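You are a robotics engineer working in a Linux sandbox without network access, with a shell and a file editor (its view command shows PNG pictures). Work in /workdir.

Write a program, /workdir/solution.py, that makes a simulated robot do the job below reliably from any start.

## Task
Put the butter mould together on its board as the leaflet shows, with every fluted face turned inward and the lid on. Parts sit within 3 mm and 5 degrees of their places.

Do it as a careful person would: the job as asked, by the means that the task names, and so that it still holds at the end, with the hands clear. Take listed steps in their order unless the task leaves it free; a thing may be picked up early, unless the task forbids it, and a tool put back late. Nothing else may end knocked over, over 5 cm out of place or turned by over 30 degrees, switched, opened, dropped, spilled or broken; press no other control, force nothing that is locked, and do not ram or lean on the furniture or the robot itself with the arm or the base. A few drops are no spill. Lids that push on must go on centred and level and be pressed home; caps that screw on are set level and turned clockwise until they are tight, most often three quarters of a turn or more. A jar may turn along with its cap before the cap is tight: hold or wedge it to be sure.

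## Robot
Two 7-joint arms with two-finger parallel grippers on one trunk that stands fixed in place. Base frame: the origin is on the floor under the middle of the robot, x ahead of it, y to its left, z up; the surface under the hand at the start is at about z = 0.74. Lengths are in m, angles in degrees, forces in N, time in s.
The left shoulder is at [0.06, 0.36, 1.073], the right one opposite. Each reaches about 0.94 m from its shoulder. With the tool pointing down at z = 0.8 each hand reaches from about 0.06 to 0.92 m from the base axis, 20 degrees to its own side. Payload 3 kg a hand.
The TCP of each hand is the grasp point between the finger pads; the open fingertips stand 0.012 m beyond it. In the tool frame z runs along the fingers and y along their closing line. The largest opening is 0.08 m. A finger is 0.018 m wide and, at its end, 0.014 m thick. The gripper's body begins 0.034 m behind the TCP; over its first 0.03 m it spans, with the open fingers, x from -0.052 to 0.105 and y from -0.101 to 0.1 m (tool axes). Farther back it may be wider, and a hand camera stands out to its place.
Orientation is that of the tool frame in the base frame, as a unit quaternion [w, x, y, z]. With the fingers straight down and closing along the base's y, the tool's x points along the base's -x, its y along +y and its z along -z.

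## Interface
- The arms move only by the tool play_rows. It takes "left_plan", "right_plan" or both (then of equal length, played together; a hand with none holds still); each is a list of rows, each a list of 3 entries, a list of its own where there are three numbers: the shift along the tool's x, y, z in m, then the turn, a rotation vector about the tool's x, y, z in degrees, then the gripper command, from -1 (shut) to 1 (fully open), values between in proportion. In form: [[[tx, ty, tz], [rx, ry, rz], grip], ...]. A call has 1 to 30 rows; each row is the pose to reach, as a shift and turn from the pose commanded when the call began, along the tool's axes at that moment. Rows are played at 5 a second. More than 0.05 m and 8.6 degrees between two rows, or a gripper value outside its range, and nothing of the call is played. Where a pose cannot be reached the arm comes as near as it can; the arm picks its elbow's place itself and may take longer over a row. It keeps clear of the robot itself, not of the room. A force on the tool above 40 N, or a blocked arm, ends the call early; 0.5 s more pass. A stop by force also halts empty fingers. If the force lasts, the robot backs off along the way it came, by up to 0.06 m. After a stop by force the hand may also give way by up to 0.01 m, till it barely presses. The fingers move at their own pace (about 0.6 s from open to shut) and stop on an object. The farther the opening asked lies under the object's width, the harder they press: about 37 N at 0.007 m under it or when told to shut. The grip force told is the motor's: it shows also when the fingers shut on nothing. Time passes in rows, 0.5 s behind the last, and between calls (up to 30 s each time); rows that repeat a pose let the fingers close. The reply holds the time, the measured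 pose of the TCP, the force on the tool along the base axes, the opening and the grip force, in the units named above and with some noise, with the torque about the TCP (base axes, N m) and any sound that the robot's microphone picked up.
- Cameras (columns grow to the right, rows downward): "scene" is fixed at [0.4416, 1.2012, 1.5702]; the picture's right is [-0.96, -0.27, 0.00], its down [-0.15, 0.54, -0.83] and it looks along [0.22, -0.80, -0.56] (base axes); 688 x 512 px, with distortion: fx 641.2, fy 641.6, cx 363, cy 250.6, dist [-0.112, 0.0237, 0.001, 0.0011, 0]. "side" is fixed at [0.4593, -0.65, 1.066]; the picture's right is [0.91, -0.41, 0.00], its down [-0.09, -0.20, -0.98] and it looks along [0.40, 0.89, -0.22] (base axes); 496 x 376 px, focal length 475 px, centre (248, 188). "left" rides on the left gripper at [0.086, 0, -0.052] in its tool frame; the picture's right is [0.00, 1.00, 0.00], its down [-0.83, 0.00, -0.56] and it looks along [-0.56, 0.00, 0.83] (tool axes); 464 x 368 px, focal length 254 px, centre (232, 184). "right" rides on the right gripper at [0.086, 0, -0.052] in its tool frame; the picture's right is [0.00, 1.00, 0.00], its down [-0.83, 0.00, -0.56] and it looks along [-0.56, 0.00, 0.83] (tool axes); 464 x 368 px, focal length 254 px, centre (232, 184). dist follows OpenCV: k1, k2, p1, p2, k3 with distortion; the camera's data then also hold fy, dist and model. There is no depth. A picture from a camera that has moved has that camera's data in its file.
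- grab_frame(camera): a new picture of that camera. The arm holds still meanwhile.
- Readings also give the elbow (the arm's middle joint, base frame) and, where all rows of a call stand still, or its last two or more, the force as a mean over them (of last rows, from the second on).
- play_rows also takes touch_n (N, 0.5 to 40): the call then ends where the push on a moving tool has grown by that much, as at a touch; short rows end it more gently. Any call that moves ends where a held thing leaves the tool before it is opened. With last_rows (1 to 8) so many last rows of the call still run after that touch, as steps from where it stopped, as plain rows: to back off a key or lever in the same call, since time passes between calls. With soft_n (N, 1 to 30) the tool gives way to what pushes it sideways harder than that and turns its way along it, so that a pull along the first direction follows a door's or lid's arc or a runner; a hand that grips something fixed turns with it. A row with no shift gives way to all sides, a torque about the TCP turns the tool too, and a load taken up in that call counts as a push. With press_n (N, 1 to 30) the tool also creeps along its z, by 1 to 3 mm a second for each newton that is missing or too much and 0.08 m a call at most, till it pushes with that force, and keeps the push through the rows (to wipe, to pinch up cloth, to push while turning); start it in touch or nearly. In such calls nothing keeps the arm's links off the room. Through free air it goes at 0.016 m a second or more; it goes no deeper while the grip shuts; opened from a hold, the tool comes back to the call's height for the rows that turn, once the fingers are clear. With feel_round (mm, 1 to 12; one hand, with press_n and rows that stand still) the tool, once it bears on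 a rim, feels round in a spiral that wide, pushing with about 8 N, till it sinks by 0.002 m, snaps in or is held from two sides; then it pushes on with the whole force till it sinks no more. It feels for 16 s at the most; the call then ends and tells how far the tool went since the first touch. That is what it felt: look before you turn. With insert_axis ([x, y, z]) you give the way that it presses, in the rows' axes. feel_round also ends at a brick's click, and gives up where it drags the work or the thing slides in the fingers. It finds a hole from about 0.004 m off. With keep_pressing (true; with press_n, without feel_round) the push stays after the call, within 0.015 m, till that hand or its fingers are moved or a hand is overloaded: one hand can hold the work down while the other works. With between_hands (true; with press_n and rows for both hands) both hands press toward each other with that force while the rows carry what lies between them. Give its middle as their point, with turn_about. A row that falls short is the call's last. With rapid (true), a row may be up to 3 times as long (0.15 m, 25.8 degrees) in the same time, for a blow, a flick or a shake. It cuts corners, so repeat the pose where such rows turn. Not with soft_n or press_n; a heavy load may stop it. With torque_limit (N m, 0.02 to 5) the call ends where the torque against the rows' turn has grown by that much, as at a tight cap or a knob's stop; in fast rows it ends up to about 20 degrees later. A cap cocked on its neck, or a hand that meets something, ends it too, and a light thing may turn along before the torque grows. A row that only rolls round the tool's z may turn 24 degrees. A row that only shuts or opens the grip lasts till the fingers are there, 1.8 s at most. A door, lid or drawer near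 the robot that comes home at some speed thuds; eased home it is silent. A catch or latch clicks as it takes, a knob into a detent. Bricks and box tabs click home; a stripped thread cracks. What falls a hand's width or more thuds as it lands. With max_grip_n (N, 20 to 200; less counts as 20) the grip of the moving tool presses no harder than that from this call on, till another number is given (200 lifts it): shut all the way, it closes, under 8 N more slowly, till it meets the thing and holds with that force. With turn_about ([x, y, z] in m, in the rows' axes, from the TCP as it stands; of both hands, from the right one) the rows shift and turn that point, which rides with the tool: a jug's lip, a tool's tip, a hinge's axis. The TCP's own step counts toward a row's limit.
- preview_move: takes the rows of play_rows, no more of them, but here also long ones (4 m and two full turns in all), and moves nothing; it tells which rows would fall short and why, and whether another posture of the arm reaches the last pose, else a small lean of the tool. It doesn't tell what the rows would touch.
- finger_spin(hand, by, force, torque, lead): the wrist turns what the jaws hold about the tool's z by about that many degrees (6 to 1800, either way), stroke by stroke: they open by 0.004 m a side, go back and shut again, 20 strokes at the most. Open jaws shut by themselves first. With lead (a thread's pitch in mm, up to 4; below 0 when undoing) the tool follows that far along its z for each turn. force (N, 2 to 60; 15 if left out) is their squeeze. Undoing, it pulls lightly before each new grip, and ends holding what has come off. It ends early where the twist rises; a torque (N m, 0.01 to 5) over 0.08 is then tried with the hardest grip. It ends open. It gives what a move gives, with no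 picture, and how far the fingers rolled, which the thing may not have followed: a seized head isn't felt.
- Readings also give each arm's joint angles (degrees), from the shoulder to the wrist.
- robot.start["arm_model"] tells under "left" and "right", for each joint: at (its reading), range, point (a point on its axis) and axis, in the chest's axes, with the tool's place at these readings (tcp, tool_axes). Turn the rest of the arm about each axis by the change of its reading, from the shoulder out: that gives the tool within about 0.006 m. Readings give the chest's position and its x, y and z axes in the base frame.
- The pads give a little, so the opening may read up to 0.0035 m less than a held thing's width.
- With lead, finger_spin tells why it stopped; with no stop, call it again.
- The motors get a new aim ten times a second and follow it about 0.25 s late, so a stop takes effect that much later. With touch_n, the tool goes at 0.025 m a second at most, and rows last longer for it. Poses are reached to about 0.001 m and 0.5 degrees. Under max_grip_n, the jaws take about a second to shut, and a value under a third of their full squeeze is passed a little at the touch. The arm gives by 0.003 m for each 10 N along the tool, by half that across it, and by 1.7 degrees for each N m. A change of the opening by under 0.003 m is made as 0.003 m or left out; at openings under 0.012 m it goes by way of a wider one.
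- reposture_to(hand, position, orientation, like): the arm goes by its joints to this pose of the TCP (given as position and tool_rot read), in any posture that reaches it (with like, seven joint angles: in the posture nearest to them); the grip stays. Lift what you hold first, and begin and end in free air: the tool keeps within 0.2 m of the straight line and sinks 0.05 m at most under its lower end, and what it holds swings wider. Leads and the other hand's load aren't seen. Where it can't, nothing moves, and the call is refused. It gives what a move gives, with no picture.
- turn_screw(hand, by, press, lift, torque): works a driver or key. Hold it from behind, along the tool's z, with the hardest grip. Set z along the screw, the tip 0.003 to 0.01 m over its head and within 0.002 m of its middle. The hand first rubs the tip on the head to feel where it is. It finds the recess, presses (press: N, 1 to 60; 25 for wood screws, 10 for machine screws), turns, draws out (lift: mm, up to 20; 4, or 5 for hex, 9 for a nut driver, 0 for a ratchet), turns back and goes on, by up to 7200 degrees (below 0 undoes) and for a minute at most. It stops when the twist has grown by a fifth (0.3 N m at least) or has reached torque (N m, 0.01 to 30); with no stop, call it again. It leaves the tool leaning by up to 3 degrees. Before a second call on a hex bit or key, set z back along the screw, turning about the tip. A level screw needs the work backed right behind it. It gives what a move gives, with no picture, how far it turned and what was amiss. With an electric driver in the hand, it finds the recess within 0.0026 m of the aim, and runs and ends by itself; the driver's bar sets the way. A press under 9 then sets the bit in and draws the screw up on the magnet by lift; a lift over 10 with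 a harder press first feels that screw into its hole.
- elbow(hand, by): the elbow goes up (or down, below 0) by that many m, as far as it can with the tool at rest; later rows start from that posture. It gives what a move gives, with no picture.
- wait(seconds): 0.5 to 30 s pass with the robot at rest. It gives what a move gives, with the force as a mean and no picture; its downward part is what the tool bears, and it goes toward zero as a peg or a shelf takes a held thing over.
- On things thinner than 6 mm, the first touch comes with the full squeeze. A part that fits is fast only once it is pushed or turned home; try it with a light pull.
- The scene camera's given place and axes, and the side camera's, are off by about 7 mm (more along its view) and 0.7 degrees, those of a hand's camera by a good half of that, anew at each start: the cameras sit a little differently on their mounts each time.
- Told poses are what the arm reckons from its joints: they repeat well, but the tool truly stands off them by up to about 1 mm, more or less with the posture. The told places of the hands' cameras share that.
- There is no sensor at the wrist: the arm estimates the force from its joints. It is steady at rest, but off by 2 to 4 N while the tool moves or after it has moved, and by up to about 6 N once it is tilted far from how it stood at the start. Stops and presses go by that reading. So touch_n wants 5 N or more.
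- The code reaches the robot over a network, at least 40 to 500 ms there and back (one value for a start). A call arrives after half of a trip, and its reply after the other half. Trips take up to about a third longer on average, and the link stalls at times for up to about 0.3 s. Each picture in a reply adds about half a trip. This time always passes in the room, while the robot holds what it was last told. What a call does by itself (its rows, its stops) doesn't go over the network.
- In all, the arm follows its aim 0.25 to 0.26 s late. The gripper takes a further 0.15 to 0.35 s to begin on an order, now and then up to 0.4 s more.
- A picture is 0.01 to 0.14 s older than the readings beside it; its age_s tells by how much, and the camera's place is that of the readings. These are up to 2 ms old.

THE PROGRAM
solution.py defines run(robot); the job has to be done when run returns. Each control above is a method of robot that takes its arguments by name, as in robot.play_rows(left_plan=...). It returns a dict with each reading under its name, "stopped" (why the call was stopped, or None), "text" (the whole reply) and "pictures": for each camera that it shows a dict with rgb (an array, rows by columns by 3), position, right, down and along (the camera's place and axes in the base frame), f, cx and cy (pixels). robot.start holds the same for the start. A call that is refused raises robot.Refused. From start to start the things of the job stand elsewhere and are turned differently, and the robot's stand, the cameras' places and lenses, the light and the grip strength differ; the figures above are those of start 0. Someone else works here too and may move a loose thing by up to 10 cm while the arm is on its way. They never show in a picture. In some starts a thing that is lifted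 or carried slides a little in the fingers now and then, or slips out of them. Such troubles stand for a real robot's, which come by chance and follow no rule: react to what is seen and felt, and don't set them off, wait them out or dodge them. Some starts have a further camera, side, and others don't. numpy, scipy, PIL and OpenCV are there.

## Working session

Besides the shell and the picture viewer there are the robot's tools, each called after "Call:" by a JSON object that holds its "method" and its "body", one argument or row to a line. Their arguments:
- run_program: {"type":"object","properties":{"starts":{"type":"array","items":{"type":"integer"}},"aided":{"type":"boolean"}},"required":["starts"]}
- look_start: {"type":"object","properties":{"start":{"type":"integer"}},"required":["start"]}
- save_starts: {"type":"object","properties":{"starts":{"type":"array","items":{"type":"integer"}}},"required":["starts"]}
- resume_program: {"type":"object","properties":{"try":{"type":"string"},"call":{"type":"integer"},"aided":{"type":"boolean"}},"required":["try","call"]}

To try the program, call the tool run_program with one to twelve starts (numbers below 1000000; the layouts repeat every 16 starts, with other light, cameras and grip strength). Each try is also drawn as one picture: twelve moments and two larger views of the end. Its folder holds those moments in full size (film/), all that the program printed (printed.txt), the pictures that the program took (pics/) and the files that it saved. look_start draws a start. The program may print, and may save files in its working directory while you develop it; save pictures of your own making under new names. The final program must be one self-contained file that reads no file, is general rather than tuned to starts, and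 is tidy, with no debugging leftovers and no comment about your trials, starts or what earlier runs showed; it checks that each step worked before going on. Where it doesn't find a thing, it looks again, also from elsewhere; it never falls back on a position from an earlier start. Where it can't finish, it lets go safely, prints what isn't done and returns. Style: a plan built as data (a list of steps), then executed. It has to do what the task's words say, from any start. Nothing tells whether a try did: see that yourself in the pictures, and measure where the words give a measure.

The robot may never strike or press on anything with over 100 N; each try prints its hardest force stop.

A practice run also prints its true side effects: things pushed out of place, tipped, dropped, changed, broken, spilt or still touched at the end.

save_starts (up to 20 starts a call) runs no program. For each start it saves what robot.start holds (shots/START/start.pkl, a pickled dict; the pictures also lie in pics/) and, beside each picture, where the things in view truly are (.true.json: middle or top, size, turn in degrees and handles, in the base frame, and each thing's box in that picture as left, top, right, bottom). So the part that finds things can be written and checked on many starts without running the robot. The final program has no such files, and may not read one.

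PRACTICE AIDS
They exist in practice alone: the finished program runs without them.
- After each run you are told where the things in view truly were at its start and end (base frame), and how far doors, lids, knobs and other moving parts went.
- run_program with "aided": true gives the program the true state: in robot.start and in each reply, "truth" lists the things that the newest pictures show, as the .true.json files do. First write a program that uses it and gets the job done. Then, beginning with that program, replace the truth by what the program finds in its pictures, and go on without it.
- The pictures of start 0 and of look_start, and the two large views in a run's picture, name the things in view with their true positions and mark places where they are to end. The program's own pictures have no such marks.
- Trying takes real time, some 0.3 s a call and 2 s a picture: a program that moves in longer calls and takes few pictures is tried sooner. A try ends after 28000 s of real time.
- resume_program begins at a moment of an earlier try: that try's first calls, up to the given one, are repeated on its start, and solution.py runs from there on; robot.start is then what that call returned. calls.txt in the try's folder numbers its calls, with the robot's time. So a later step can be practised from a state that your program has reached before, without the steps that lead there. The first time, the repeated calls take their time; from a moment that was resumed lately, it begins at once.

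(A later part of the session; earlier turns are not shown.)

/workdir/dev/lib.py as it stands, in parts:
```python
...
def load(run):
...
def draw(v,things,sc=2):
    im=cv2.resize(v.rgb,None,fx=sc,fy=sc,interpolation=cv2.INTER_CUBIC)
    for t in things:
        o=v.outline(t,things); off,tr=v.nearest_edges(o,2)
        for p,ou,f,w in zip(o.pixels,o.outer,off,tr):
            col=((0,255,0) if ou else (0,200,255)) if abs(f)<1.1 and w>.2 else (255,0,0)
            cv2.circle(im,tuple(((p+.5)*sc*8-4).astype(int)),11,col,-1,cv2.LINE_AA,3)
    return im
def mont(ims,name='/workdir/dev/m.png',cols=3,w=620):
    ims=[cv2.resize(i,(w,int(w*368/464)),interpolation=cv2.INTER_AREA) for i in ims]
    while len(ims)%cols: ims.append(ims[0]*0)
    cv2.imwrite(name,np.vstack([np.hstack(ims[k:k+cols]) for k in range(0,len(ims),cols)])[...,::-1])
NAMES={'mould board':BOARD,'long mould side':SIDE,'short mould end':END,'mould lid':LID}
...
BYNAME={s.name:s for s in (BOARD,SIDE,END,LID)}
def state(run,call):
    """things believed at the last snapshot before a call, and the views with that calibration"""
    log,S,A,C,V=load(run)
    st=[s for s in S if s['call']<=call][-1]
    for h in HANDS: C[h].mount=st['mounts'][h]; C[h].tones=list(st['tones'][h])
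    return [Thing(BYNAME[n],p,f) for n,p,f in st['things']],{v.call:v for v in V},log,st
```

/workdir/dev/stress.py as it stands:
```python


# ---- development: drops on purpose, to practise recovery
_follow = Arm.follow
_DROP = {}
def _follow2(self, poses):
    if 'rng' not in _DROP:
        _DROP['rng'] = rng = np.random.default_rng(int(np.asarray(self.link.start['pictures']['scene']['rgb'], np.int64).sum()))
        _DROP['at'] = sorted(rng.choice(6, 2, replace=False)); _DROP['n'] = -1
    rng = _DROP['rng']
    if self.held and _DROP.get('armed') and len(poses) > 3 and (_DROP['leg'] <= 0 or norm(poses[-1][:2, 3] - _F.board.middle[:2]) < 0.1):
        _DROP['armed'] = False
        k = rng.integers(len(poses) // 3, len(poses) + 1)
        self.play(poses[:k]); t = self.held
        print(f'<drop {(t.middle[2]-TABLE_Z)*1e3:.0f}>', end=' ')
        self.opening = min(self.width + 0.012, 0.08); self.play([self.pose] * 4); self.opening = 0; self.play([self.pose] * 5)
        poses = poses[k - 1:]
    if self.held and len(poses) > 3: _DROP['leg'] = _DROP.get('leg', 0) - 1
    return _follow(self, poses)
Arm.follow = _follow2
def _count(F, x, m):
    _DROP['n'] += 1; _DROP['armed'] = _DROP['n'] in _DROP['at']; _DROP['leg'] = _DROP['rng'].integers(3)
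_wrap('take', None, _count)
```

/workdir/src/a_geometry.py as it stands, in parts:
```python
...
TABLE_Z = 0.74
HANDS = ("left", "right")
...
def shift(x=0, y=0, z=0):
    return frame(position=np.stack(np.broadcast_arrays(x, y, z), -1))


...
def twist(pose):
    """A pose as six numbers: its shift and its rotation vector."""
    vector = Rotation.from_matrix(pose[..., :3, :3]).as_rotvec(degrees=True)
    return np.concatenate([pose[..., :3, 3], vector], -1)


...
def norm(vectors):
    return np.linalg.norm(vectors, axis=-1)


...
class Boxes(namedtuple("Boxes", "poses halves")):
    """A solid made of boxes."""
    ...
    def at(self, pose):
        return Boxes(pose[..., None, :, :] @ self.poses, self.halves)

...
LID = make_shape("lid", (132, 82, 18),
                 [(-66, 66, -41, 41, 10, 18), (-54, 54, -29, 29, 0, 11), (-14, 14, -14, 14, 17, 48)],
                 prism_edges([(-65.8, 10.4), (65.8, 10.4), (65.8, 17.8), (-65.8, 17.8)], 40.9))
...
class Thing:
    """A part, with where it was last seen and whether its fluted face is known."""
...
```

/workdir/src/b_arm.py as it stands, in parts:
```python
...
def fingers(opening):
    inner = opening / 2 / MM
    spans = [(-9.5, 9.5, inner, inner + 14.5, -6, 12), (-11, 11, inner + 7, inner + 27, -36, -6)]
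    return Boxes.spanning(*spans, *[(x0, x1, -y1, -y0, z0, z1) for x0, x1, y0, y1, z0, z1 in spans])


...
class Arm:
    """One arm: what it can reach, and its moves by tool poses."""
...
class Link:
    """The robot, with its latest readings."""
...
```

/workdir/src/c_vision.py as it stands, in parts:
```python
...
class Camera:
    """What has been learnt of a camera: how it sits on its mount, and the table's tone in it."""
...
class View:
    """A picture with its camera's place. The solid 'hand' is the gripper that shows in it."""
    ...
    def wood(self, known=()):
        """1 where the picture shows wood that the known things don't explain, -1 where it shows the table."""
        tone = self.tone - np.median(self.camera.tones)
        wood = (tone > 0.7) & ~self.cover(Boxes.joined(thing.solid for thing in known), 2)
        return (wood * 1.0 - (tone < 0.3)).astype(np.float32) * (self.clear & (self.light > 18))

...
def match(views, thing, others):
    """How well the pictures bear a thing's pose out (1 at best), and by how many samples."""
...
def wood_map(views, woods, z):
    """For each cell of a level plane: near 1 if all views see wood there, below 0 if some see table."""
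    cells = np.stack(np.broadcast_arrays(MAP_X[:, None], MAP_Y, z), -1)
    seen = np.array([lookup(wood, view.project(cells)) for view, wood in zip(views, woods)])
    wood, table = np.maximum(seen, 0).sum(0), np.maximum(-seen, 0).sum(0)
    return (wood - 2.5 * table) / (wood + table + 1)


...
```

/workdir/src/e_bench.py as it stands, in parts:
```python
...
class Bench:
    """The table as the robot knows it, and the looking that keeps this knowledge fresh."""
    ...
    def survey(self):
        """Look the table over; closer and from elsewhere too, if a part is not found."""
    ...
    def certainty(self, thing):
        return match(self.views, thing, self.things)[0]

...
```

View /workdir/dev/m.png

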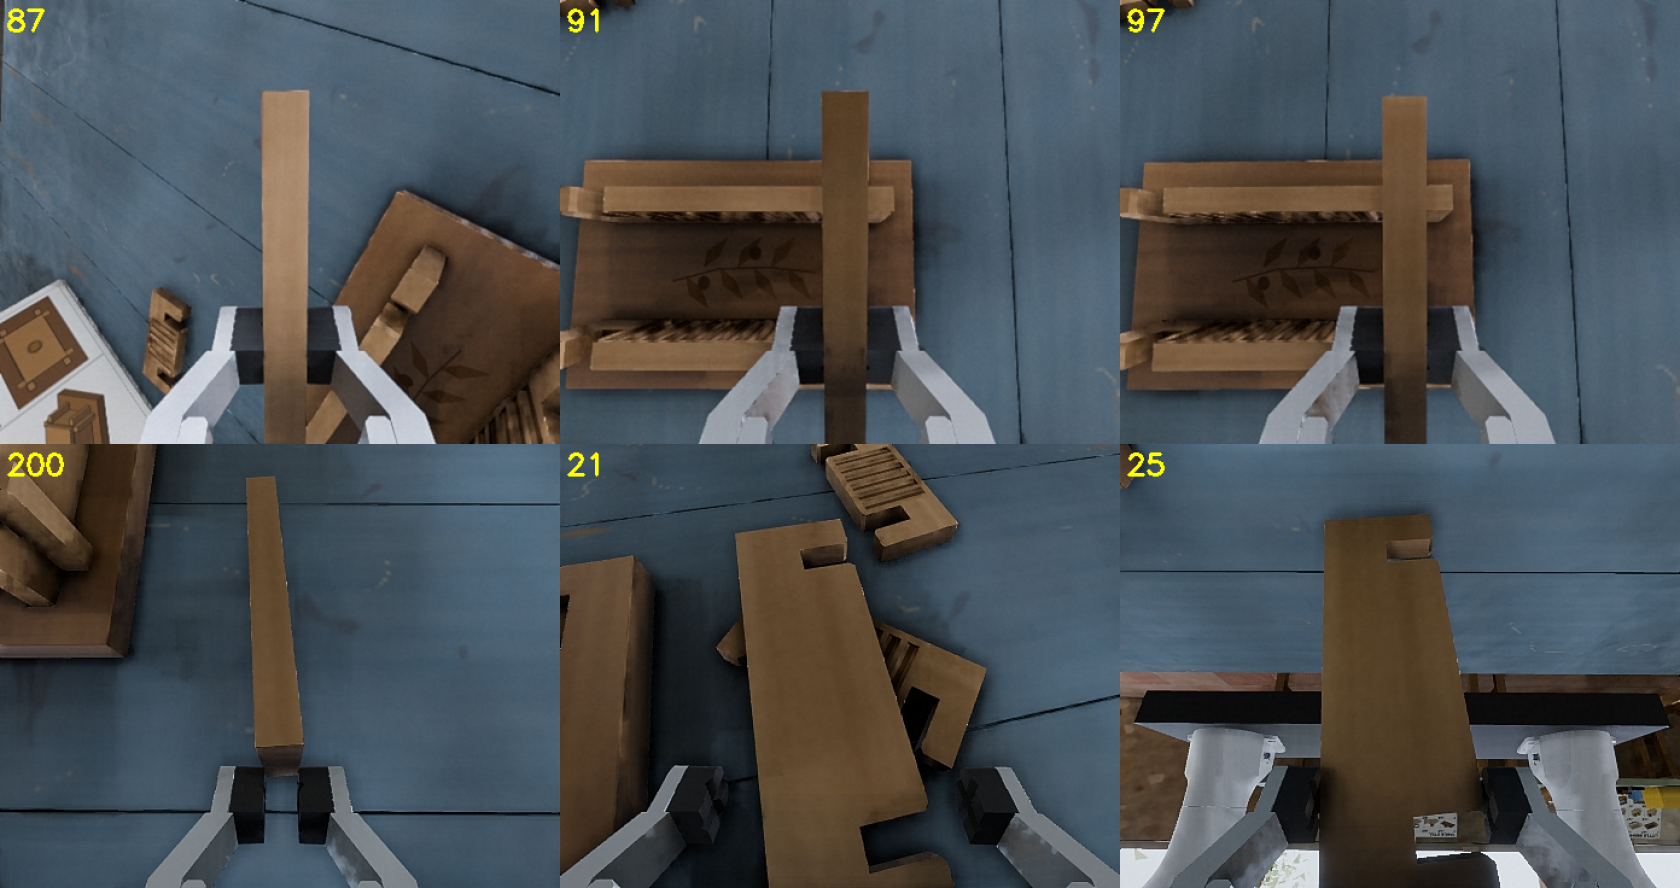

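```bash
cd /workdir; cat /tmp/m1.txt; cat src/[a-z]_*.py dev/hook.py dev/stress.py > solution.py
```

```text
done
```

Call:
{"method": "run_program", "body": {
  "starts": [84,85,86,87,88,89,90,91,92,93,94,95],
  "aided": true
}}

```text
start 84: the program ran to its end; ended at 506 s after 204 calls; force stops 0; side effects: none; picture: runs/026_start84/film.png
truly, at the start (base frame, m): mould board middle [0.711, 0.145, 0.75], turned -135.0 degrees; long mould side middle [0.656, 0.407, 0.767], turned -114.0 degrees; long mould side middle [0.801, -0.107, 0.767], turned 84.0 degrees; short mould end middle [0.593, -0.105, 0.764], turned 59.0 degrees; short mould end middle [0.895, 0.165, 0.764], turned 105.0 degrees; mould lid middle [0.84, 0.372, 0.764], turned 10.0 degrees
truly, at the end (base frame, m): mould board middle [0.708, 0.144, 0.75], turned -134.0 degrees; long mould side middle [0.733, 0.119, 0.781], turned -135.0 degrees; long mould side middle [0.682, 0.169, 0.781], turned 45.0 degrees; short mould end middle [0.665, 0.101, 0.784], turned 135.0 degrees; short mould end middle [0.751, 0.187, 0.784], turned -45.0 degrees; mould lid middle [0.708, 0.144, 0.822], turned 45.0 degrees; seal middle [0.71, -0.78, 0.747], turned -90.0 degrees
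[17]L:long/up/0 [35]R:long/up/1 Looking again: the long side slipped out of the right hand.
[61]L:long/flat/31 >table (slid 6mm 0deg) [78]L:long/end/10 <drop 106> Looking again: the long side slipped out of the left hand.
[105]R:long/flat/26 >table [119]L:long/end/4 [138]R:short/up/0 [159]L:short/up/14 [182]L:lid/up/0 
RESULT OK [1.1 1. ]

start 85: the program ran to its end; ended at 433 s after 167 calls; force stops 0; side effects: none; picture: runs/026_start85/film.png
truly, at the start (base frame, m): mould board middle [0.707, 0.062, 0.75], turned -176.0 degrees; long mould side middle [0.68, 0.238, 0.767], turned -110.0 degrees; long mould side middle [0.757, -0.129, 0.767], turned 50.0 degrees; short mould end middle [0.609, -0.12, 0.764], turned 124.0 degrees; short mould end middle [0.9, 0.1, 0.764], turned 38.0 degrees; mould lid middle [0.793, 0.382, 0.764], turned -85.0 degrees
truly, at the end (base frame, m): mould board middle [0.704, 0.062, 0.75], turned -175.0 degrees; long mould side middle [0.702, 0.099, 0.781], turned 5.0 degrees; long mould side middle [0.707, 0.027, 0.781], turned -175.0 degrees; short mould end middle [0.644, 0.058, 0.784], turned 95.0 degrees; short mould end middle [0.765, 0.068, 0.784], turned -85.0 degrees; mould lid middle [0.704, 0.063, 0.822], turned 5.0 degrees; seal middle [0.71, -0.88, 0.747], turned -90.0 degrees
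[19]R:long/up/0 [37]L:long/up/0 <drop 72> Looking again: the left hand fell short by 5 mm and 0 degrees.
[77]L:long/up/0 <drop 64> (slid 23mm 0deg) [100]R:short/up/0 [120]L:short/up/10 [144]L:lid/up/0 
RESULT OK [1.6 0. ]

start 86: the program ran to its end; ended at 296 s after 121 calls; force stops 0; side effects: none; picture: runs/026_start86/film.png
truly, at the start (base frame, m): mould board middle [0.724, 0.127, 0.75], turned 92.0 degrees; long mould side middle [0.757, 0.403, 0.767], turned -80.0 degrees; long mould side middle [0.789, -0.144, 0.767], turned 118.0 degrees; short mould end middle [0.656, -0.165, 0.764], turned 98.0 degrees; short mould end middle [0.584, 0.117, 0.764], turned -85.0 degrees; mould lid middle [0.884, 0.412, 0.764], turned 89.0 degrees; leaflet middle [0.992, 0.049, 0.873], turned -90.0 degrees
truly, at the end (base frame, m): mould board middle [0.723, 0.129, 0.75], turned 93.0 degrees; long mould side middle [0.759, 0.132, 0.781], turned -87.0 degrees; long mould side middle [0.687, 0.128, 0.781], turned 92.0 degrees; short mould end middle [0.726, 0.069, 0.784], turned -177.0 degrees; short mould end middle [0.721, 0.191, 0.784], turned 3.0 degrees; mould lid middle [0.724, 0.13, 0.822], turned 93.0 degrees; seal middle [0.71, -0.78, 0.747], turned -90.0 degrees
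[20]L:long/up/0 <drop 42> (slid 15mm 0deg) [44]R:long/up/1 [62]R:short/up/0 [81]L:short/up/2 [102]L:lid/up/2 
RESULT OK [1.6 1. ]

start 87: the program ran to its end; ended at 443 s after 183 calls; force stops 0; side effects: none; picture: runs/026_start87/film.png
truly, at the start (base frame, m): mould board middle [0.54, 0.026, 0.75], turned 45.0 degrees; long mould side middle [0.702, 0.123, 0.767], turned -84.0 degrees; long mould side middle [0.857, -0.282, 0.767], turned 53.0 degrees; short mould end middle [0.882, -0.097, 0.764], turned -103.0 degrees; short mould end middle [0.617, 0.309, 0.764], turned 55.0 degrees; mould lid middle [0.81, 0.096, 0.764], turned -78.0 degrees
truly, at the end (base frame, m): mould board middle [0.541, 0.026, 0.75], turned 45.0 degrees; long mould side middle [0.567, 0.001, 0.781], turned -135.0 degrees; long mould side middle [0.516, 0.051, 0.781], turned 45.0 degrees; short mould end middle [0.499, -0.018, 0.784], turned 135.0 degrees; short mould end middle [0.585, 0.069, 0.784], turned -45.0 degrees; mould lid middle [0.54, 0.026, 0.822], turned 45.0 degrees
[19]L:long/up/0 [37]R:long/up/1 [56]L:short/up/0 [77]R:short/up/7 <drop 71> Looking again: the short end slipped out of the right hand.
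[105]R:short/up/1 <drop 56> Looking again: the short end slipped out of the right hand.
[133]R:short/up/0 [157]L:lid/up/1 
RESULT OK [1.4 0. ]

start 88: the program ran to its end; ended at 6636 s after 1808 calls; force stops 0; side effects: none; picture: runs/026_start88/film.png
truly, at the start (base frame, m): mould board middle [0.781, 0.048, 0.75], turned -76.0 degrees; long mould side middle [0.673, 0.33, 0.767], turned -74.0 degrees; long mould side middle [0.765, -0.219, 0.767], turned 110.0 degrees; short mould end middle [0.626, -0.058, 0.764], turned -85.0 degrees; short mould end middle [0.829, 0.228, 0.764], turned 11.0 degrees; mould lid middle [0.951, 0.328, 0.764], turned 153.0 degrees
truly, at the end (base frame, m): mould board middle [0.778, 0.051, 0.75], turned -76.0 degrees; long mould side middle [0.736, 0.041, 0.781], turned 104.0 degrees; long mould side middle [0.807, 0.058, 0.781], turned -76.0 degrees; short mould end middle [0.549, -0.01, 0.764], turned -90.0 degrees; short mould end middle [0.748, 0.104, 0.813], turned 15.0 degrees; mould lid middle [0.951, 0.328, 0.764], turned 153.0 degrees; seal middle [0.71, -0.88, 0.747], turned -90.0 degrees
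[17]L:long/up/0 <drop 72> (slid 27mm 0deg) [44]R:long/up/17 >table [59]L:long/up/2 [78]L:short/up/0 <drop 115> Looking again: the short end slipped out of the left hand.
Looking again: not found: board, long side.
Looking again: not found: board.
Looking again: not found: board.
Looking again: not found: board.
Looking again: not found: board.
Looking again: not found: board.
Looking again: not found: board.
Looking again: not found: board.
Looking again: not found: board.
Looking again: not found: board.
Looking again: not found: board.
Looking again: not found: board.
Looking again: not found: board.
Looking again: not found: board.
Looking again: not found: board.
Looking again: not found: board.
Looking again: not found: board.
Looking again: not found: board.
Looking again: not found: board.
Looking again: not found: board.
[1085]L:long/up@41/5 [1104]L:short/up/0 Looking again: the left hand fell short by 5 mm and 1 degrees.
[1140]R:short/up/1 [1160]L:short/up/5 Looking again: the short end is not where it was.
[1189]L:short/up@44/7 Looking again: the short end is not where it was.
[1236]R:short/up@44/17 >table (slid 9mm 0deg) [1252]R:short/up@43/17 Looking again: the short end is not where it was.
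Looking again: not found: board, long side, long side.
Looking again: not found: board, long side.
Looking again: not found: board, long side.
Looking again: not found: board, long side, long side.
Looking again: not found: board, long side.
Looking again: not found: board, long side, long side.
Looking again: not found: board, long side.
Looking again: not found: board, long side.
Looking again: not found: board, long side, short end.
Not done: stand the first long side in its groove.
Not done: stand the second long side in its groove.
Not done: lap the first short end over the sides.
Not done: lap the second short end over the sides.
Not done: put the lid on.

RESULT BAD [331.7  76. ]

start 89: the program ran to its end; ended at 567 s after 244 calls; force stops 0; side effects: none; picture: runs/026_start89/film.png
truly, at the start (base frame, m): mould board middle [0.682, 0.093, 0.75], turned -38.0 degrees; long mould side middle [0.656, 0.359, 0.767], turned -118.0 degrees; long mould side middle [0.694, -0.139, 0.767], turned 90.0 degrees; short mould end middle [0.924, 0.132, 0.764], turned -124.0 degrees; short mould end middle [0.765, 0.286, 0.764], turned 88.0 degrees; mould lid middle [0.905, 0.343, 0.764], turned -154.0 degrees
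truly, at the end (base frame, m): mould board middle [0.68, 0.095, 0.75], turned -37.0 degrees; long mould side middle [0.702, 0.124, 0.781], turned -37.0 degrees; long mould side middle [0.658, 0.066, 0.781], turned 143.0 degrees; short mould end middle [0.729, 0.058, 0.784], turned -127.0 degrees; short mould end middle [0.632, 0.132, 0.784], turned 52.0 degrees; mould lid middle [0.681, 0.094, 0.822], turned -37.0 degrees; seal middle [0.71, -0.83, 0.747], turned -90.0 degrees
[17]R:long/up/0 <drop 62> Looking again: the long side slipped out of the right hand.
[46]L:long/up/0 [63]L:long/up/1 Looking again: the long side slipped out of the left hand.
[87]R:long/up/2 (slid 15mm 0deg) [104]L:short/up/0 <drop 56> Looking again: the short end slipped out of the left hand.
[132]L:short/up/0 [152]L:short/up/15 Looking again: the short end did not go into its seat.
[198]L:short/up/0 [220]L:lid/up/2 
RESULT OK [1.4 1. ]

start 90: the program ran to its end; ended at 711 s after 265 calls; force stops 0; side effects: none; picture: runs/026_start90/film.png
truly, at the start (base frame, m): mould board middle [0.767, 0.016, 0.75], turned -93.0 degrees; long mould side middle [0.671, 0.281, 0.767], turned -71.0 degrees; long mould side middle [0.835, -0.212, 0.767], turned 97.0 degrees; short mould end middle [0.783, -0.194, 0.764], turned 102.0 degrees; short mould end middle [0.606, -0.007, 0.764], turned -85.0 degrees; mould lid middle [0.801, 0.207, 0.764], turned -87.0 degrees
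truly, at the end (base frame, m): mould board middle [0.786, 0.02, 0.75], turned -102.0 degrees; long mould side middle [0.821, 0.013, 0.781], turned -102.0 degrees; long mould side middle [0.751, 0.028, 0.781], turned 78.0 degrees; short mould end middle [0.773, -0.039, 0.784], turned 168.0 degrees; short mould end middle [0.8, 0.08, 0.784], turned -12.0 degrees; mould lid middle [0.787, 0.02, 0.822], turned -102.0 degrees; seal middle [0.71, -0.88, 0.747], turned -90.0 degrees
[17]L:long/up/1 <drop 63> Looking again: the long side slipped out of the left hand.
[45]R:long/up/4 <drop 93> (slid 27mm 0deg) [67]L:long/flat/30 >table Looking again: the long side slipped out of the left hand.
[95]L:long/flat~18@32/23 Looking again: the long side is not where it was.
[115]R:long/flat/29 >table Looking again: the long side slipped out of the right hand.
[141]L:long/up~21@41/1 [156]L:long/flat/31 >table (slid 8mm 0deg) [174]R:long/end/10 [198]R:short/up/0 [219]L:short/up/2 [242]L:lid/up/1 
RESULT OK [1.4 0. ]

start 91: the program ran to its end; ended at 431 s after 176 calls; force stops 0; side effects: none; picture: runs/026_start91/film.png
truly, at the start (base frame, m): mould board middle [0.657, 0.071, 0.75], turned -33.0 degrees; long mould side middle [0.631, 0.309, 0.767], turned -91.0 degrees; long mould side middle [0.819, -0.244, 0.767], turned 62.0 degrees; short mould end middle [0.658, -0.193, 0.764], turned -94.0 degrees; short mould end middle [0.707, 0.321, 0.764], turned 117.0 degrees; mould lid middle [0.936, 0.233, 0.764], turned 164.0 degrees
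truly, at the end (base frame, m): mould board middle [0.654, 0.07, 0.75], turned -32.0 degrees; long mould side middle [0.636, 0.039, 0.781], turned 148.0 degrees; long mould side middle [0.674, 0.101, 0.781], turned -32.0 degrees; short mould end middle [0.707, 0.037, 0.784], turned -122.0 degrees; short mould end middle [0.603, 0.102, 0.784], turned 58.0 degrees; mould lid middle [0.655, 0.069, 0.822], turned 148.0 degrees; seal middle [0.71, -0.88, 0.747], turned -90.0 degrees
[17]L:long/up/0 [38]R:long/up/0 [62]L:short/up/0 [81]R:short/up/0 [102]L:lid/up/11 <drop 97> Looking again: the lid slipped out of the left hand.
[133]L:lid/up@77/0 <drop 100> Looking again: the lid slipped out of the left hand.
[158]R:lid/up@76/0 
RESULT OK [1.4 0. ]

start 92: the program ran to its end; ended at 397 s after 163 calls; force stops 0; side effects: none; picture: runs/026_start92/film.png
truly, at the start (base frame, m): mould board middle [0.807, -0.06, 0.75], turned -52.0 degrees; long mould side middle [0.627, 0.207, 0.767], turned -82.0 degrees; long mould side middle [0.8, -0.285, 0.767], turned 118.0 degrees; short mould end middle [0.561, -0.036, 0.764], turned -149.0 degrees; short mould end middle [0.715, 0.254, 0.764], turned -79.0 degrees; mould lid middle [0.924, 0.246, 0.764], turned 118.0 degrees
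truly, at the end (base frame, m): mould board middle [0.805, -0.059, 0.75], turned -52.0 degrees; long mould side middle [0.834, -0.037, 0.781], turned -52.0 degrees; long mould side middle [0.777, -0.081, 0.781], turned 128.0 degrees; short mould end middle [0.768, -0.011, 0.784], turned 38.0 degrees; short mould end middle [0.843, -0.107, 0.784], turned -142.0 degrees; mould lid middle [0.806, -0.059, 0.822], turned 128.0 degrees
[17]R:long/up/0 (slid 16mm 0deg) <drop 67> Looking again: the long side slipped out of the right hand.
[46]R:long/up@47/0 [62]L:long/up/7 [80]R:short/up/1 [101]L:short/up/17 >table <drop 47> (slid 20mm 0deg) [121]R:short/up/2 [142]L:lid/up/4 
RESULT OK [1. 0.]

start 93: the program ran to its end; ended at 680 s after 259 calls; force stops 0; side effects: none; picture: runs/026_start93/film.png
truly, at the start (base frame, m): mould board middle [0.587, -0.113, 0.75], turned 76.0 degrees; long mould side middle [0.603, 0.262, 0.767], turned -74.0 degrees; long mould side middle [0.811, -0.224, 0.767], turned 45.0 degrees; short mould end middle [0.768, -0.065, 0.764], turned -18.0 degrees; short mould end middle [0.624, 0.102, 0.764], turned -77.0 degrees; mould lid middle [0.806, 0.322, 0.764], turned -166.0 degrees
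truly, at the end (base frame, m): mould board middle [0.585, -0.115, 0.75], turned 77.0 degrees; long mould side middle [0.621, -0.123, 0.781], turned -103.0 degrees; long mould side middle [0.55, -0.108, 0.781], turned 77.0 degrees; short mould end middle [0.573, -0.175, 0.784], turned 167.0 degrees; short mould end middle [0.599, -0.056, 0.784], turned -13.0 degrees; mould lid middle [0.587, -0.116, 0.822], turned -103.0 degrees; seal middle [0.71, -0.88, 0.747], turned -90.0 degrees
[17]L:long/up/0 [36]R:long/up/0 [56]R:short/up/0 <drop 56> (slid 24mm 0deg) (slid 13mm 0deg) (slid 6mm 0deg) Looking again: the short end did not go into its seat.
[131]R:long/up/20 Looking again: the long side is not where it was.
[174]R:long/up~21@41/1 [188]R:short/up/0 <drop 55> (slid 31mm 0deg) [212]L:short/up/1 [232]L:lid/up/0 
RESULT OK [2.2 0. ]

start 94: the program ran to its end; ended at 3941 s after 1437 calls; force stops 0; side effects: none; picture: runs/026_start94/film.png
truly, at the start (base frame, m): mould board middle [0.603, 0.038, 0.75], turned -55.0 degrees; long mould side middle [0.734, 0.293, 0.767], turned -61.0 degrees; long mould side middle [0.699, -0.214, 0.767], turned 75.0 degrees; short mould end middle [0.88, -0.101, 0.764], turned -63.0 degrees; short mould end middle [0.829, 0.203, 0.764], turned 119.0 degrees; mould lid middle [0.855, 0.348, 0.764], turned 95.0 degrees
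truly, at the end (base frame, m): mould board middle [0.603, 0.036, 0.75], turned -55.0 degrees; long mould side middle [0.574, 0.015, 0.781], turned 125.0 degrees; long mould side middle [0.624, 0.034, 0.766], turned -55.0 degrees; short mould end middle [0.88, -0.101, 0.764], turned -63.0 degrees; short mould end middle [0.652, 0.2, 0.796], turned 120.0 degrees; mould lid middle [0.855, 0.348, 0.764], turned 95.0 degrees; seal middle [0.71, -0.88, 0.747], turned -90.0 degrees
[17]R:long/up/0 [33]L:long/up/2 [53]L:short/up/1 <drop 115> Looking again: the short end slipped out of the left hand.
[80]L:short/flat~12@18/27 >table <drop 79> Looking again: the short end slipped out of the left hand.
[133]L:short/flat~21@27/40 >table [146]DRAG:long/up Looking again: the long side was not felt.
[193]DRAG:long/up Looking again: the long side was not felt.
[238]DRAG:long/up Looking again: the long side was not felt.
Looking again: no way was found to get at the long side.
Looking again: no way was found to get at the long side.
Looking again: no way was found to get at the long side.
Looking again: no way was found to get at the long side.
Looking again: no way was found to get at the long side.
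Looking again: no way was found to get at the long side.
Looking again: no way was found to get at the long side.
Looking again: no way was found to get at the long side.
Looking again: no way was found to get at the long side.
Looking again: no way was found to get at the long side.
Looking again: no way was found to get at the long side.
Looking again: no way was found to get at the long side.
Looking again: no way was found to get at the long side.
Looking again: no way was found to get at the long side.
Looking again: no way was found to get at the long side.
Looking again: no way was found to get at the long side.
Looking again: no way was found to get at the long side.
Looking again: no way was found to get at the long side.
Looking again: no way was found to get at the long side.
Looking again: no way was found to get at the long side.
Looking again: no way was found to get at the long side.
Looking again: no way was found to get at the long side.
Looking again: no way was found to get at the long side.
Looking again: no way was found to get at the long side.
Looking again: no way was found to get at the long side.
Looking again: no way was found to get at the long side.
Looking again: no way was found to get at the long side.
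Looking again: no way was found to get at the long side.
Looking again: no way was found to get at the long side.
Looking again: no way was found to get at the long side.
Looking again: no way was found to get at the long side.
Looking again: no way was found to get at the long side.
Not done: stand the second long side in its groove.
Not done: lap the first short end over the sides.
Not done: lap the second short end over the sides.
Not done: put the lid on.

RESULT BAD [405.2  85. ]

start 95: the program ran to its end; ended at 620 s after 252 calls; force stops 0; side effects: none; picture: runs/026_start95/film.png
truly, at the start (base frame, m): mould board middle [0.656, -0.027, 0.75], turned -11.0 degrees; long mould side middle [0.714, 0.169, 0.767], turned -94.0 degrees; long mould side middle [0.759, -0.283, 0.767], turned 96.0 degrees; short mould end middle [0.892, -0.185, 0.764], turned 128.0 degrees; short mould end middle [0.588, 0.194, 0.764], turned 166.0 degrees; mould lid middle [0.817, 0.299, 0.764], turned 53.0 degrees
truly, at the end (base frame, m): mould board middle [0.655, -0.026, 0.75], turned -11.0 degrees; long mould side middle [0.663, 0.009, 0.781], turned -11.0 degrees; long mould side middle [0.649, -0.061, 0.781], turned 169.0 degrees; short mould end middle [0.716, -0.038, 0.784], turned -101.0 degrees; short mould end middle [0.596, -0.014, 0.784], turned 79.0 degrees; mould lid middle [0.655, -0.026, 0.822], turned 169.0 degrees
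[17]R:long/up/0 (slid 24mm 0deg) Looking again: the long side did not go into its seat.
[59]L:long/up/0 [76]R:long/up/0 [97]R:short/up/0 [117]R:short/up/6 <drop 68> Looking again: the short end slipped out of the right hand.
[146]R:short/up~11@35/5 <drop 97> Looking again: the short end slipped out of the right hand.
[177]R:short/up~43@55/10 [202]L:lid/up/0 Looking again: the lid slipped out of the left hand.
[227]L:lid/up/0 
RESULT OK [1.2 0. ]
```

```bash
cd /workdir; cat > dev/x.py <<'E'
exec(open('/workdir/dev/lib.py').read())
run,call=sys.argv[1],int(sys.argv[2])
things,V,log,st=state('runs/'+run,call)
S=pickle.load(open(f'runs/{run}/log.pkl','rb'))[1]
print([s['call'] for s in S][:20], st['call'])
cs=[int(a) for a in sys.argv[3:]] or [c for c in V if c<st['call']][-6:]
for t in things: print(t.shape.name,twist(t.pose),t.middle,t.faced,[round(float(match([V[c]],t,things)[0]),2) for c in cs])
print(cs)
mont([draw(V[c],things) for c in cs],cols=3,w=600)
E
cp dev/x.py dev/belief.py; OMP_NUM_THREADS=1 python3 dev/belief.py 026_start88 150
```

```text
[1, 17, 44, 59, 78, 90, 146, 193, 241, 286, 331, 379, 427, 475, 523, 571, 622, 672, 717, 762] 146
board [  0.779   0.047   0.74   -0.      0.    103.946] [0.779 0.047 0.75 ] True [0.4, 0.45, 0.47, 0.41, 0.27, 0.44]
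lid [  0.95    0.328   0.74   -0.      0.    152.715] [0.95  0.328 0.749] True [0.0, 0.0, 0.0, 0.0, 0.0, 0.0]
long side [  0.744   0.039   0.754   0.103   0.345 -75.967] [0.744 0.039 0.781] True [0.62, 0.66, 0.58, 0.43, 0.57, 0.45]
long side [  0.744   0.039   0.754  -0.     -0.    -76.054] [0.744 0.039 0.781] False [0.33, 0.0, 0.25, 0.33, 0.0, 0.25]
short end [ 0.626 -0.058  0.74   0.     0.    95.075] [ 0.626 -0.058  0.764] True [0.73, 0.51, 0.86, 0.97, 0.75, 0.98]
short end [ 0.625 -0.057  0.74   0.     0.    94.881] [ 0.625 -0.057  0.764] False [0.08, 0.88, 1.0, 0.17, 1.0, 0.95]
[132, 135, 137, 139, 142, 145]
```

View /workdir/dev/m.png

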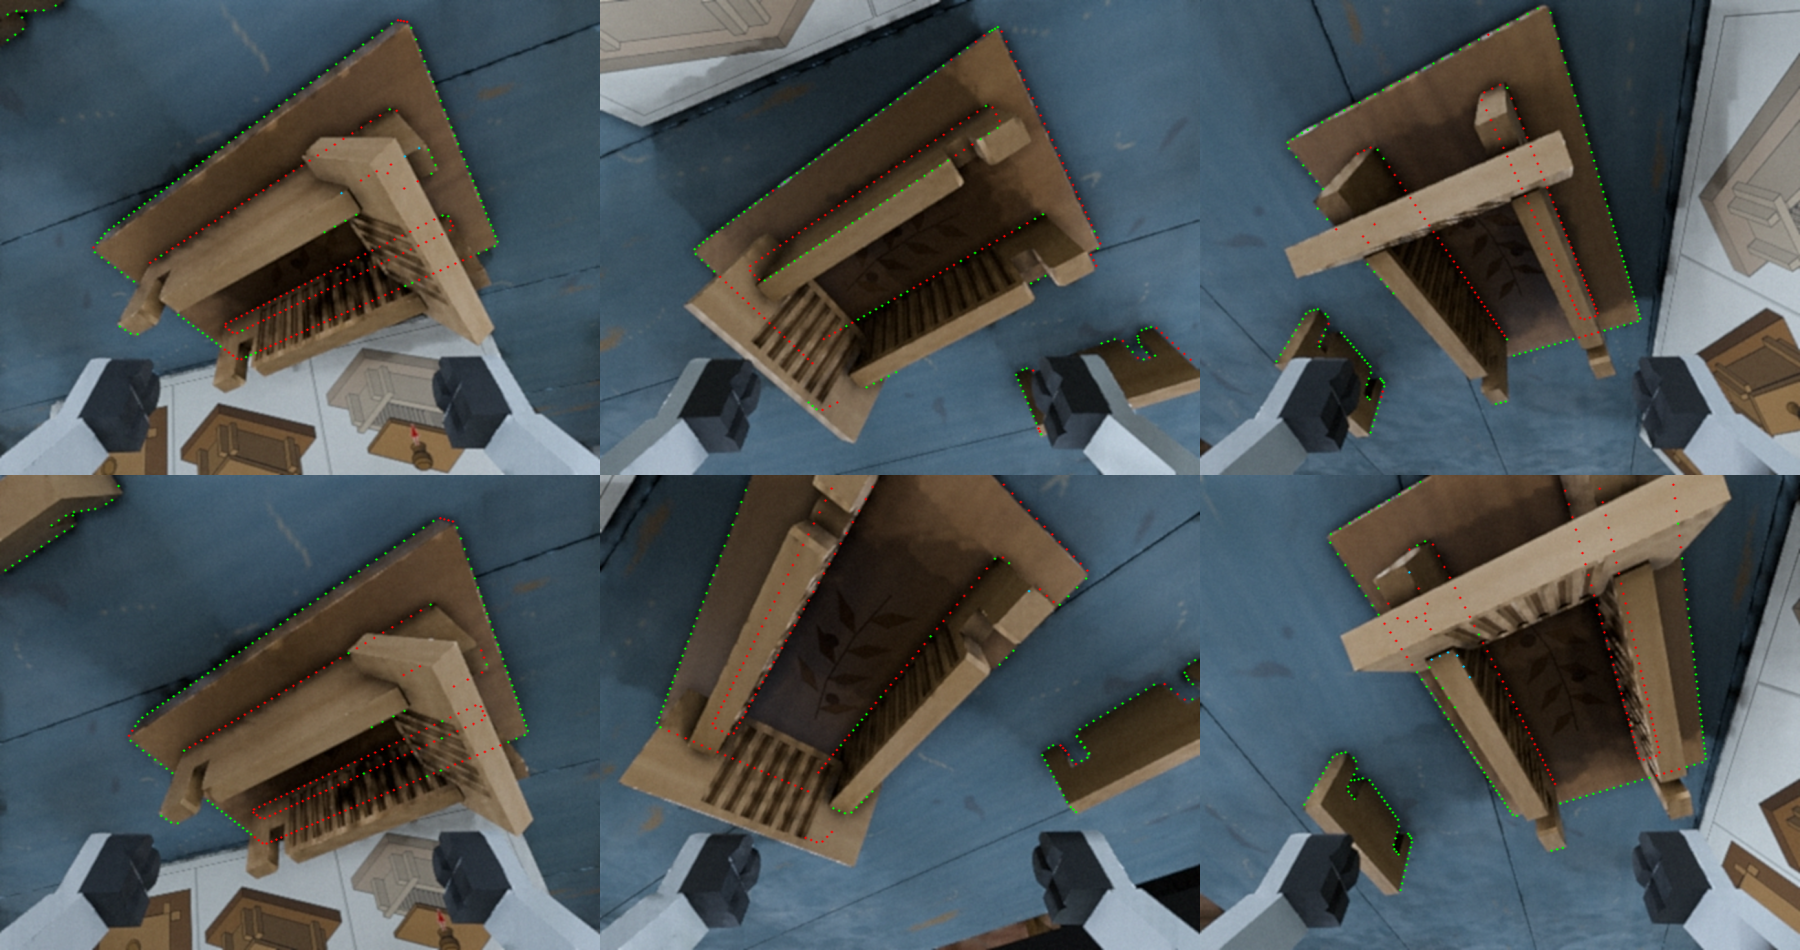

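```bash
cd /workdir; OMP_NUM_THREADS=1 python3 dev/belief.py 026_start94 134; cp dev/m.png dev/r.png; python3 - <<'E'
import pickle
log,S=pickle.load(open('/workdir/runs/026_start94/log.pkl','rb'))
for c in (70,72,75,79,100,105,110,130,132):
    r=log[c][2]
    if log[c][0]=='grab_frame':
        t=r['truth']; t=t['things'] if isinstance(t,dict) else t
        print(c,[(x['name'][:7],x['centre'],x['yaw']) for x in t if 'mould' in x['name']][:6])
print(t[0])
E
```

```text
[1, 17, 33, 53, 65, 80, 92, 133, 146, 153, 193, 198, 238, 243, 283, 283, 320, 320, 357, 357] 133
board [  0.602   0.036   0.74    0.      0.    124.96 ] [0.602 0.036 0.75 ] True [0.62, 0.59, 0.58, 0.62, 0.57, 0.58]
lid [ 0.853  0.348  0.74   0.     0.    95.061] [0.853 0.348 0.749] True [0.0, 0.0, 0.97, 0.95, 0.0, 1.0]
long side [ 1.001 -0.607  0.74  -0.     0.    -0.034] [ 1.001 -0.607  0.767] False [0.0, 0.0, 0.0, 0.0, 0.0, 0.0]
long side [  0.573   0.015   0.754  -0.222   0.055 -55.039] [0.573 0.015 0.781] True [0.91, 0.87, 0.99, 0.97, 0.81, 0.95]
short end [  0.647   0.121   0.761  40.876 -72.25  -73.652] [0.624 0.126 0.767] False [0.87, 0.73, 0.95, 0.89, 0.75, 0.96]
short end [  0.879  -0.102   0.74   -0.      0.    116.937] [ 0.879 -0.102  0.764] True [0.94, 1.0, 0.77, 1.0, 0.86, 0.98]
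[119, 121, 124, 127, 129, 132]
79 [('mould b', [0.603, 0.036, 0.75], -55.0), ('long mo', [0.574, 0.015, 0.781], 125.0), ('long mo', [0.633, 0.057, 0.781], -55.0), ('short m', [0.88, -0.101, 0.764], -63.0), ('short m', [0.68, 0.114, 0.757], 76.0), ('mould l', [0.855, 0.348, 0.764], 95.0)]
100 [('mould b', [0.603, 0.036, 0.75], -55.0), ('long mo', [0.574, 0.015, 0.781], 125.0), ('long mo', [0.616, 0.045, 0.766], -55.0), ('short m', [0.88, -0.101, 0.764], -63.0), ('short m', [0.625, 0.127, 0.767], -100.0), ('mould l', [0.855, 0.348, 0.764], 95.0)]
105 [('mould b', [0.603, 0.036, 0.75], -55.0), ('long mo', [0.574, 0.015, 0.781], 125.0), ('long mo', [0.616, 0.045, 0.766], -55.0), ('short m', [0.88, -0.101, 0.764], -63.0), ('short m', [0.625, 0.127, 0.767], -100.0), ('mould l', [0.855, 0.348, 0.764], 95.0)]
110 [('mould b', [0.603, 0.036, 0.75], -55.0), ('long mo', [0.574, 0.015, 0.781], 125.0), ('long mo', [0.616, 0.045, 0.766], -55.0), ('short m', [0.88, -0.101, 0.764], -63.0), ('short m', [0.625, 0.127, 0.767], -100.0), ('mould l', [0.855, 0.348, 0.764], 95.0)]
132 [('mould b', [0.603, 0.036, 0.75], -55.0), ('long mo', [0.574, 0.015, 0.781], 125.0), ('long mo', [0.616, 0.045, 0.766], -55.0), ('short m', [0.88, -0.101, 0.764], -63.0), ('short m', [0.625, 0.127, 0.767], -100.0), ('mould l', [0.855, 0.348, 0.764], 95.0)]
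{'name': 'mould board', 'centre': [0.603, 0.036, 0.75], 'size': [0.21, 0.14, 0.02], 'yaw': -55.0, 'tilt': 0, 'foot_top_z': [0.74, 0.76]}
```

View /workdir/dev/r.png

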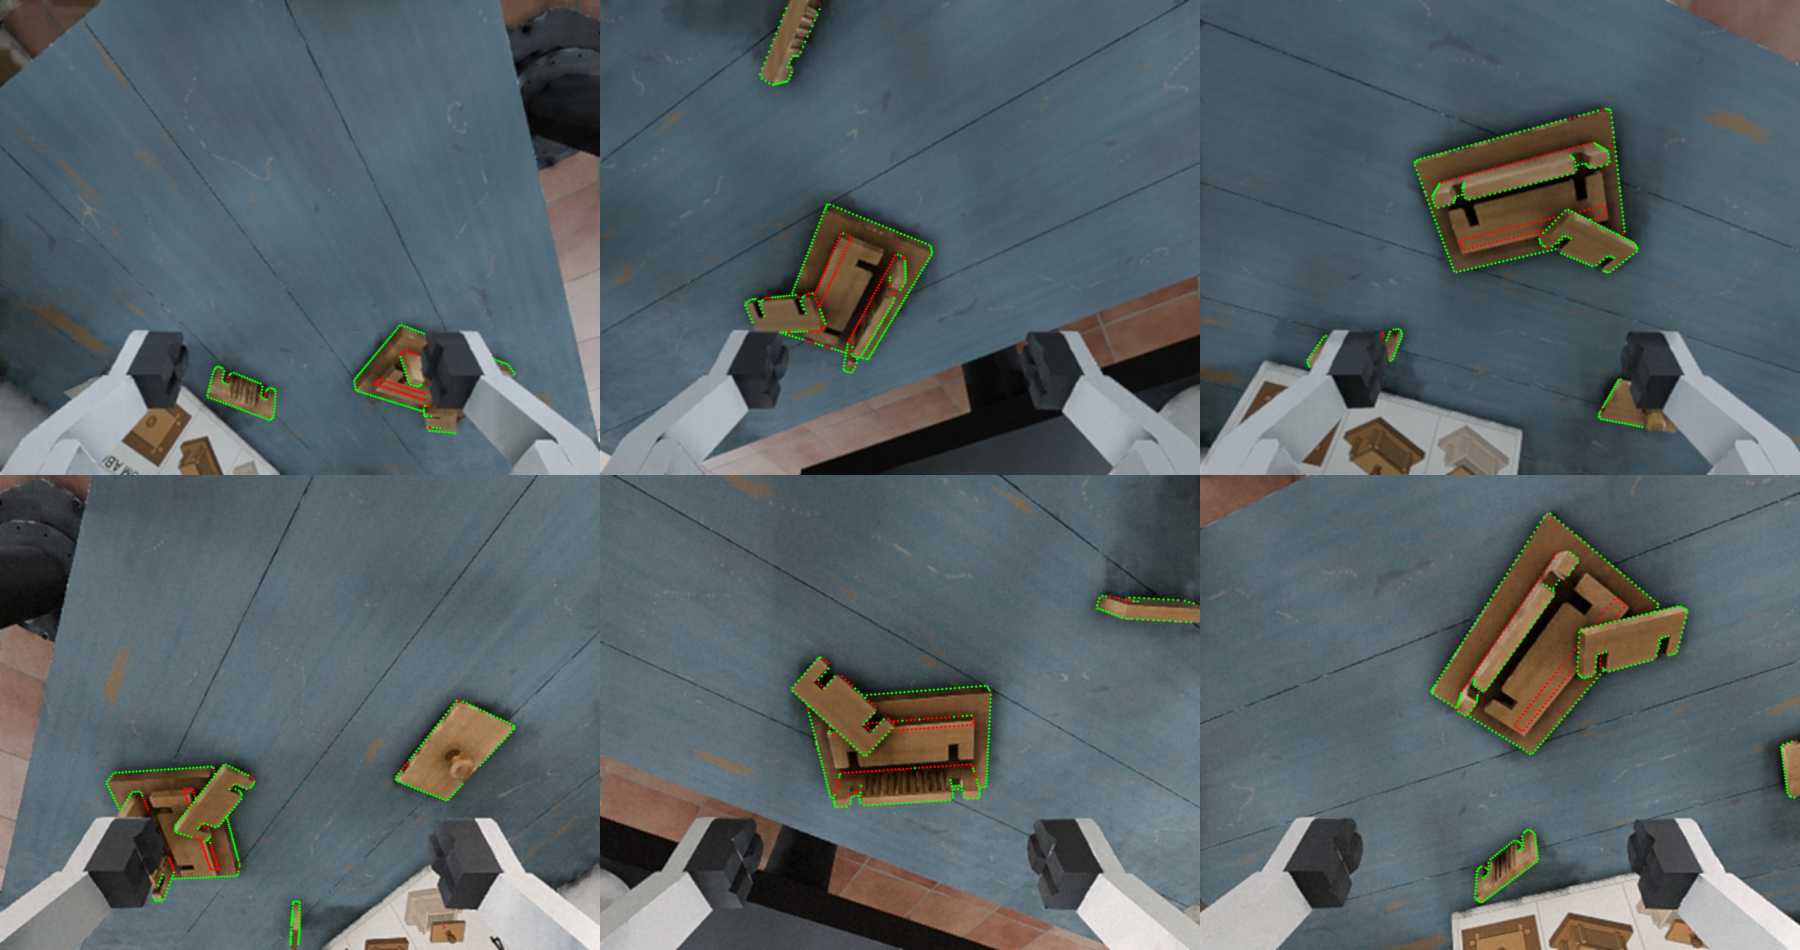

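```bash
cd /workdir; mkdir -p /tmp/cases; cat > dev/mkcases.py <<'E'
# collects the recovery surveys of aided runs, with the truth
exec(open('/workdir/dev/lib.py').read())
for run in sys.argv[1:]:
    try: log,S=pickle.load(open(run+'/log.pkl','rb'))
    except Exception as e: print(run,e); continue
    if not S or not isinstance(S[0],dict) or 'call' not in S[0]: continue
    class R: start=log[0][2]
    L=Link(R); A={h:Arm(L,h) for h in HANDS}; pics={}; holding={}
    for i,(n,k,r) in list(enumerate(log))[1:]:
        L.readings.update(r); holding[i+1]=any(0.005<A[h].width and L.readings[h+'_grasp_force']>10 for h in HANDS)
        if n=='grab_frame' and k['camera'] in A:
            c=k['camera']; pics[i]=(c,r['pictures'][c],A[c].width,A[c].pose,r.get('truth'))
    made=0
    for s,nxt in zip(S[1:],S[2:]):
        cs=[c for c in pics if s['call']<=c<nxt['call']]
        if len(cs)<6 or holding.get(s['call']) or not all(abs(pics[c][3][2,3]-1.04)<.004 for c in cs[:6]) or pics[cs[0]][4] is None: continue
        T={}
        for c in cs[:6]:
            t=pics[c][4]
            for x in (t['things'] if isinstance(t,dict) else t):
                if x['name'] in NAMES and not any(k[0]==x['name'] and norm(np.subtract(k[1],x['centre']))<.004 for k in T): T[x['name'],tuple(x['centre'])]=x
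        if len(T)!=6: continue
        sweep2=[c for c in cs if abs(pics[c][3][2,3]-1.04)<.004]
        cs=[c for c in cs if c<=sweep2[-1]] if len(sweep2)>=12 else cs[:6]
        pickle.dump((s,[pics[c][:4] for c in cs],list(T.values())),open(f'/tmp/cases/{os.path.basename(run)}_{s["call"]}.pkl','wb')); made+=1
        if made>=4: break
E
OMP_NUM_THREADS=1 python3 dev/mkcases.py runs/01[5-9]* runs/02*; ls /tmp/cases | wc -l; du -sh /tmp/cases
cat > dev/t_cases.py <<'E'
exec(open('/workdir/dev/lib.py').read())
from scipy.optimize import linear_sum_assignment
def setup(f):
    s,pics,T=pickle.load(open(f,'rb')); C={h:Camera() for h in HANDS}
    for h in HANDS: C[h].mount=s['mounts'][h]; C[h].tones=list(s['tones'][h])
    V=[]
    for c,p,w,pose in pics: v=View(C[c],p,fingers(w).at(pose)); v.rgb=p['rgb']; V.append(v)
    B=Bench.__new__(Bench); B.things=[Thing(BYNAME[n],p,f) for n,p,f in s['things']]; B.leaflet=[Boxes(*l) for l in s['leaflet']]; B.arms=[]; B.surprises=[]; B.views=[]
    return B,V,T
def centre(t): return (t.pose@shift(z=.024))[:3,3] if t.shape is LID else t.middle
def errors(B,T):
    D=np.array([[norm(centre(t)-x['centre'])+9*(NAMES[x['name']] is not t.shape) for x in T] for t in B.things])
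    i,j=linear_sum_assignment(np.minimum(D,.05)+(D>5)); return D[i,j]*1e3
class Short(Exception): pass
def trial(f):
    B,V,T=setup(f); e0=errors(B,T); parts=[V[:6],V[6:]]; rounds=[]
    def sweep(p):
        more=parts.pop(0)
        if not more: raise Short
        B.views+=more; rounds.append(1)
    B.sweep=sweep; B.look_at=lambda *a:None; t0=time.time(); how='sure'
    try: B.survey()
    except Short: how='more'
    except Trouble: how='unsure'
    e=errors(B,T); return B,V,T,e0,e,how,len(rounds),time.time()-t0
if __name__=='__main__':
    files=sorted(glob.glob('/tmp/cases/*.pkl')); k,n=map(int,sys.argv[1:3]); pat=sys.argv[3:]
    files=[f for f in files if not pat or any(p in f for p in pat)][k::n]; tally={}; tt=0
    for f in files:
        NOISE=np.random.default_rng(int(os.environ.get('SEED',0)))
        B,V,T,e0,e,how,r,dt=trial(f); key=(how,'ok' if e.max()<4 else 'BAD'); tally[key]=tally.get(key,0)+1; tt+=dt
        if key!=('sure','ok'): print(os.path.basename(f)[:-4],*key,r,[f'{t.shape.name[:5]} {a:.0f}>{b:.0f} c{B.certainty(t):.2f}' for t,a,b in zip(B.things,e0,e) if b>4 or B.certainty(t)<.66],flush=True)
    print(tally,round(tt))
E
(OMP_NUM_THREADS=1 python3 dev/t_cases.py 0 2 > /tmp/c0.txt 2>&1 &); OMP_NUM_THREADS=1 timeout 500 python3 dev/t_cases.py 1 2 > /tmp/c1.txt 2>&1; cat /tmp/c0.txt /tmp/c1.txt
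```

```text
112
370M	/tmp/cases
022_start73_69 sure BAD 1 ['long  577>577 c0.82']
```

```bash
cd /workdir; (OMP_NUM_THREADS=1 python3 dev/t_cases.py 1 2 > /tmp/c1.txt 2>&1 &); sleep 570; cat /tmp/c0.txt /tmp/c1.txt
```

```text
022_start73_69 sure BAD 1 ['long  577>577 c0.82']
026_start88_146 unsure BAD 2 ['board 0>0 c0.47', 'long  72>1 c0.64', 'long  0>647 c0.73', 'short 218>218 c0.97']
026_start88_241 unsure BAD 2 ['board 0>0 c0.49', 'long  681>645 c0.74', 'short 218>218 c0.96']
026_start93_134 sure BAD 2 ['board 1>1 c0.54', 'long  555>555 c0.71']
026_start94_198 sure BAD 2 ['board 1>1 c0.58', 'long  744>744 c0.77']
{('sure', 'ok'): 51, ('sure', 'BAD'): 3, ('unsure', 'BAD'): 2} 827
```

```bash
cd /workdir; sleep 240; cat /tmp/c1.txt; cat > dev/x.py <<'E'
exec(open('/workdir/dev/t_cases.py').read().split("if __name__")[0])
ims=[]
for f in sorted(glob.glob('/tmp/cases/*.pkl'))[::14]:
    B,V,T=setup(f); V=V[:6]
    bare=(wood_map(V,[v.wood() for v in V],TABLE_Z)<-.5).astype(np.uint8)
    o=max(cv2.findContours(bare,cv2.RETR_EXTERNAL,cv2.CHAIN_APPROX_SIMPLE)[0],key=cv2.contourArea)
    im=np.dstack([bare*160]*3); cv2.polylines(im,[cv2.convexHull(o)],True,(255,0,0),2); ims.append(im[::-1,::-1])
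cv2.imwrite('/workdir/dev/m.png',np.vstack([np.hstack(ims[k:k+4]) for k in (0,4)])[...,::-1])
E
OMP_NUM_THREADS=1 python3 dev/x.py
```

```text
026_start88_193 unsure BAD 2 ['board 0>0 c0.48', 'long  1>0 c0.66', 'long  681>681 c0.63', 'short 218>218 c0.93']
026_start88_90 unsure BAD 2 ['board 1>0 c0.47', 'long  1>72 c0.37', 'short 52>218 c0.97']
026_start94_153 sure BAD 2 ['board 1>1 c0.57', 'long  744>744 c0.82']
{('sure', 'ok'): 53, ('unsure', 'BAD'): 2, ('sure', 'BAD'): 1} 793
```

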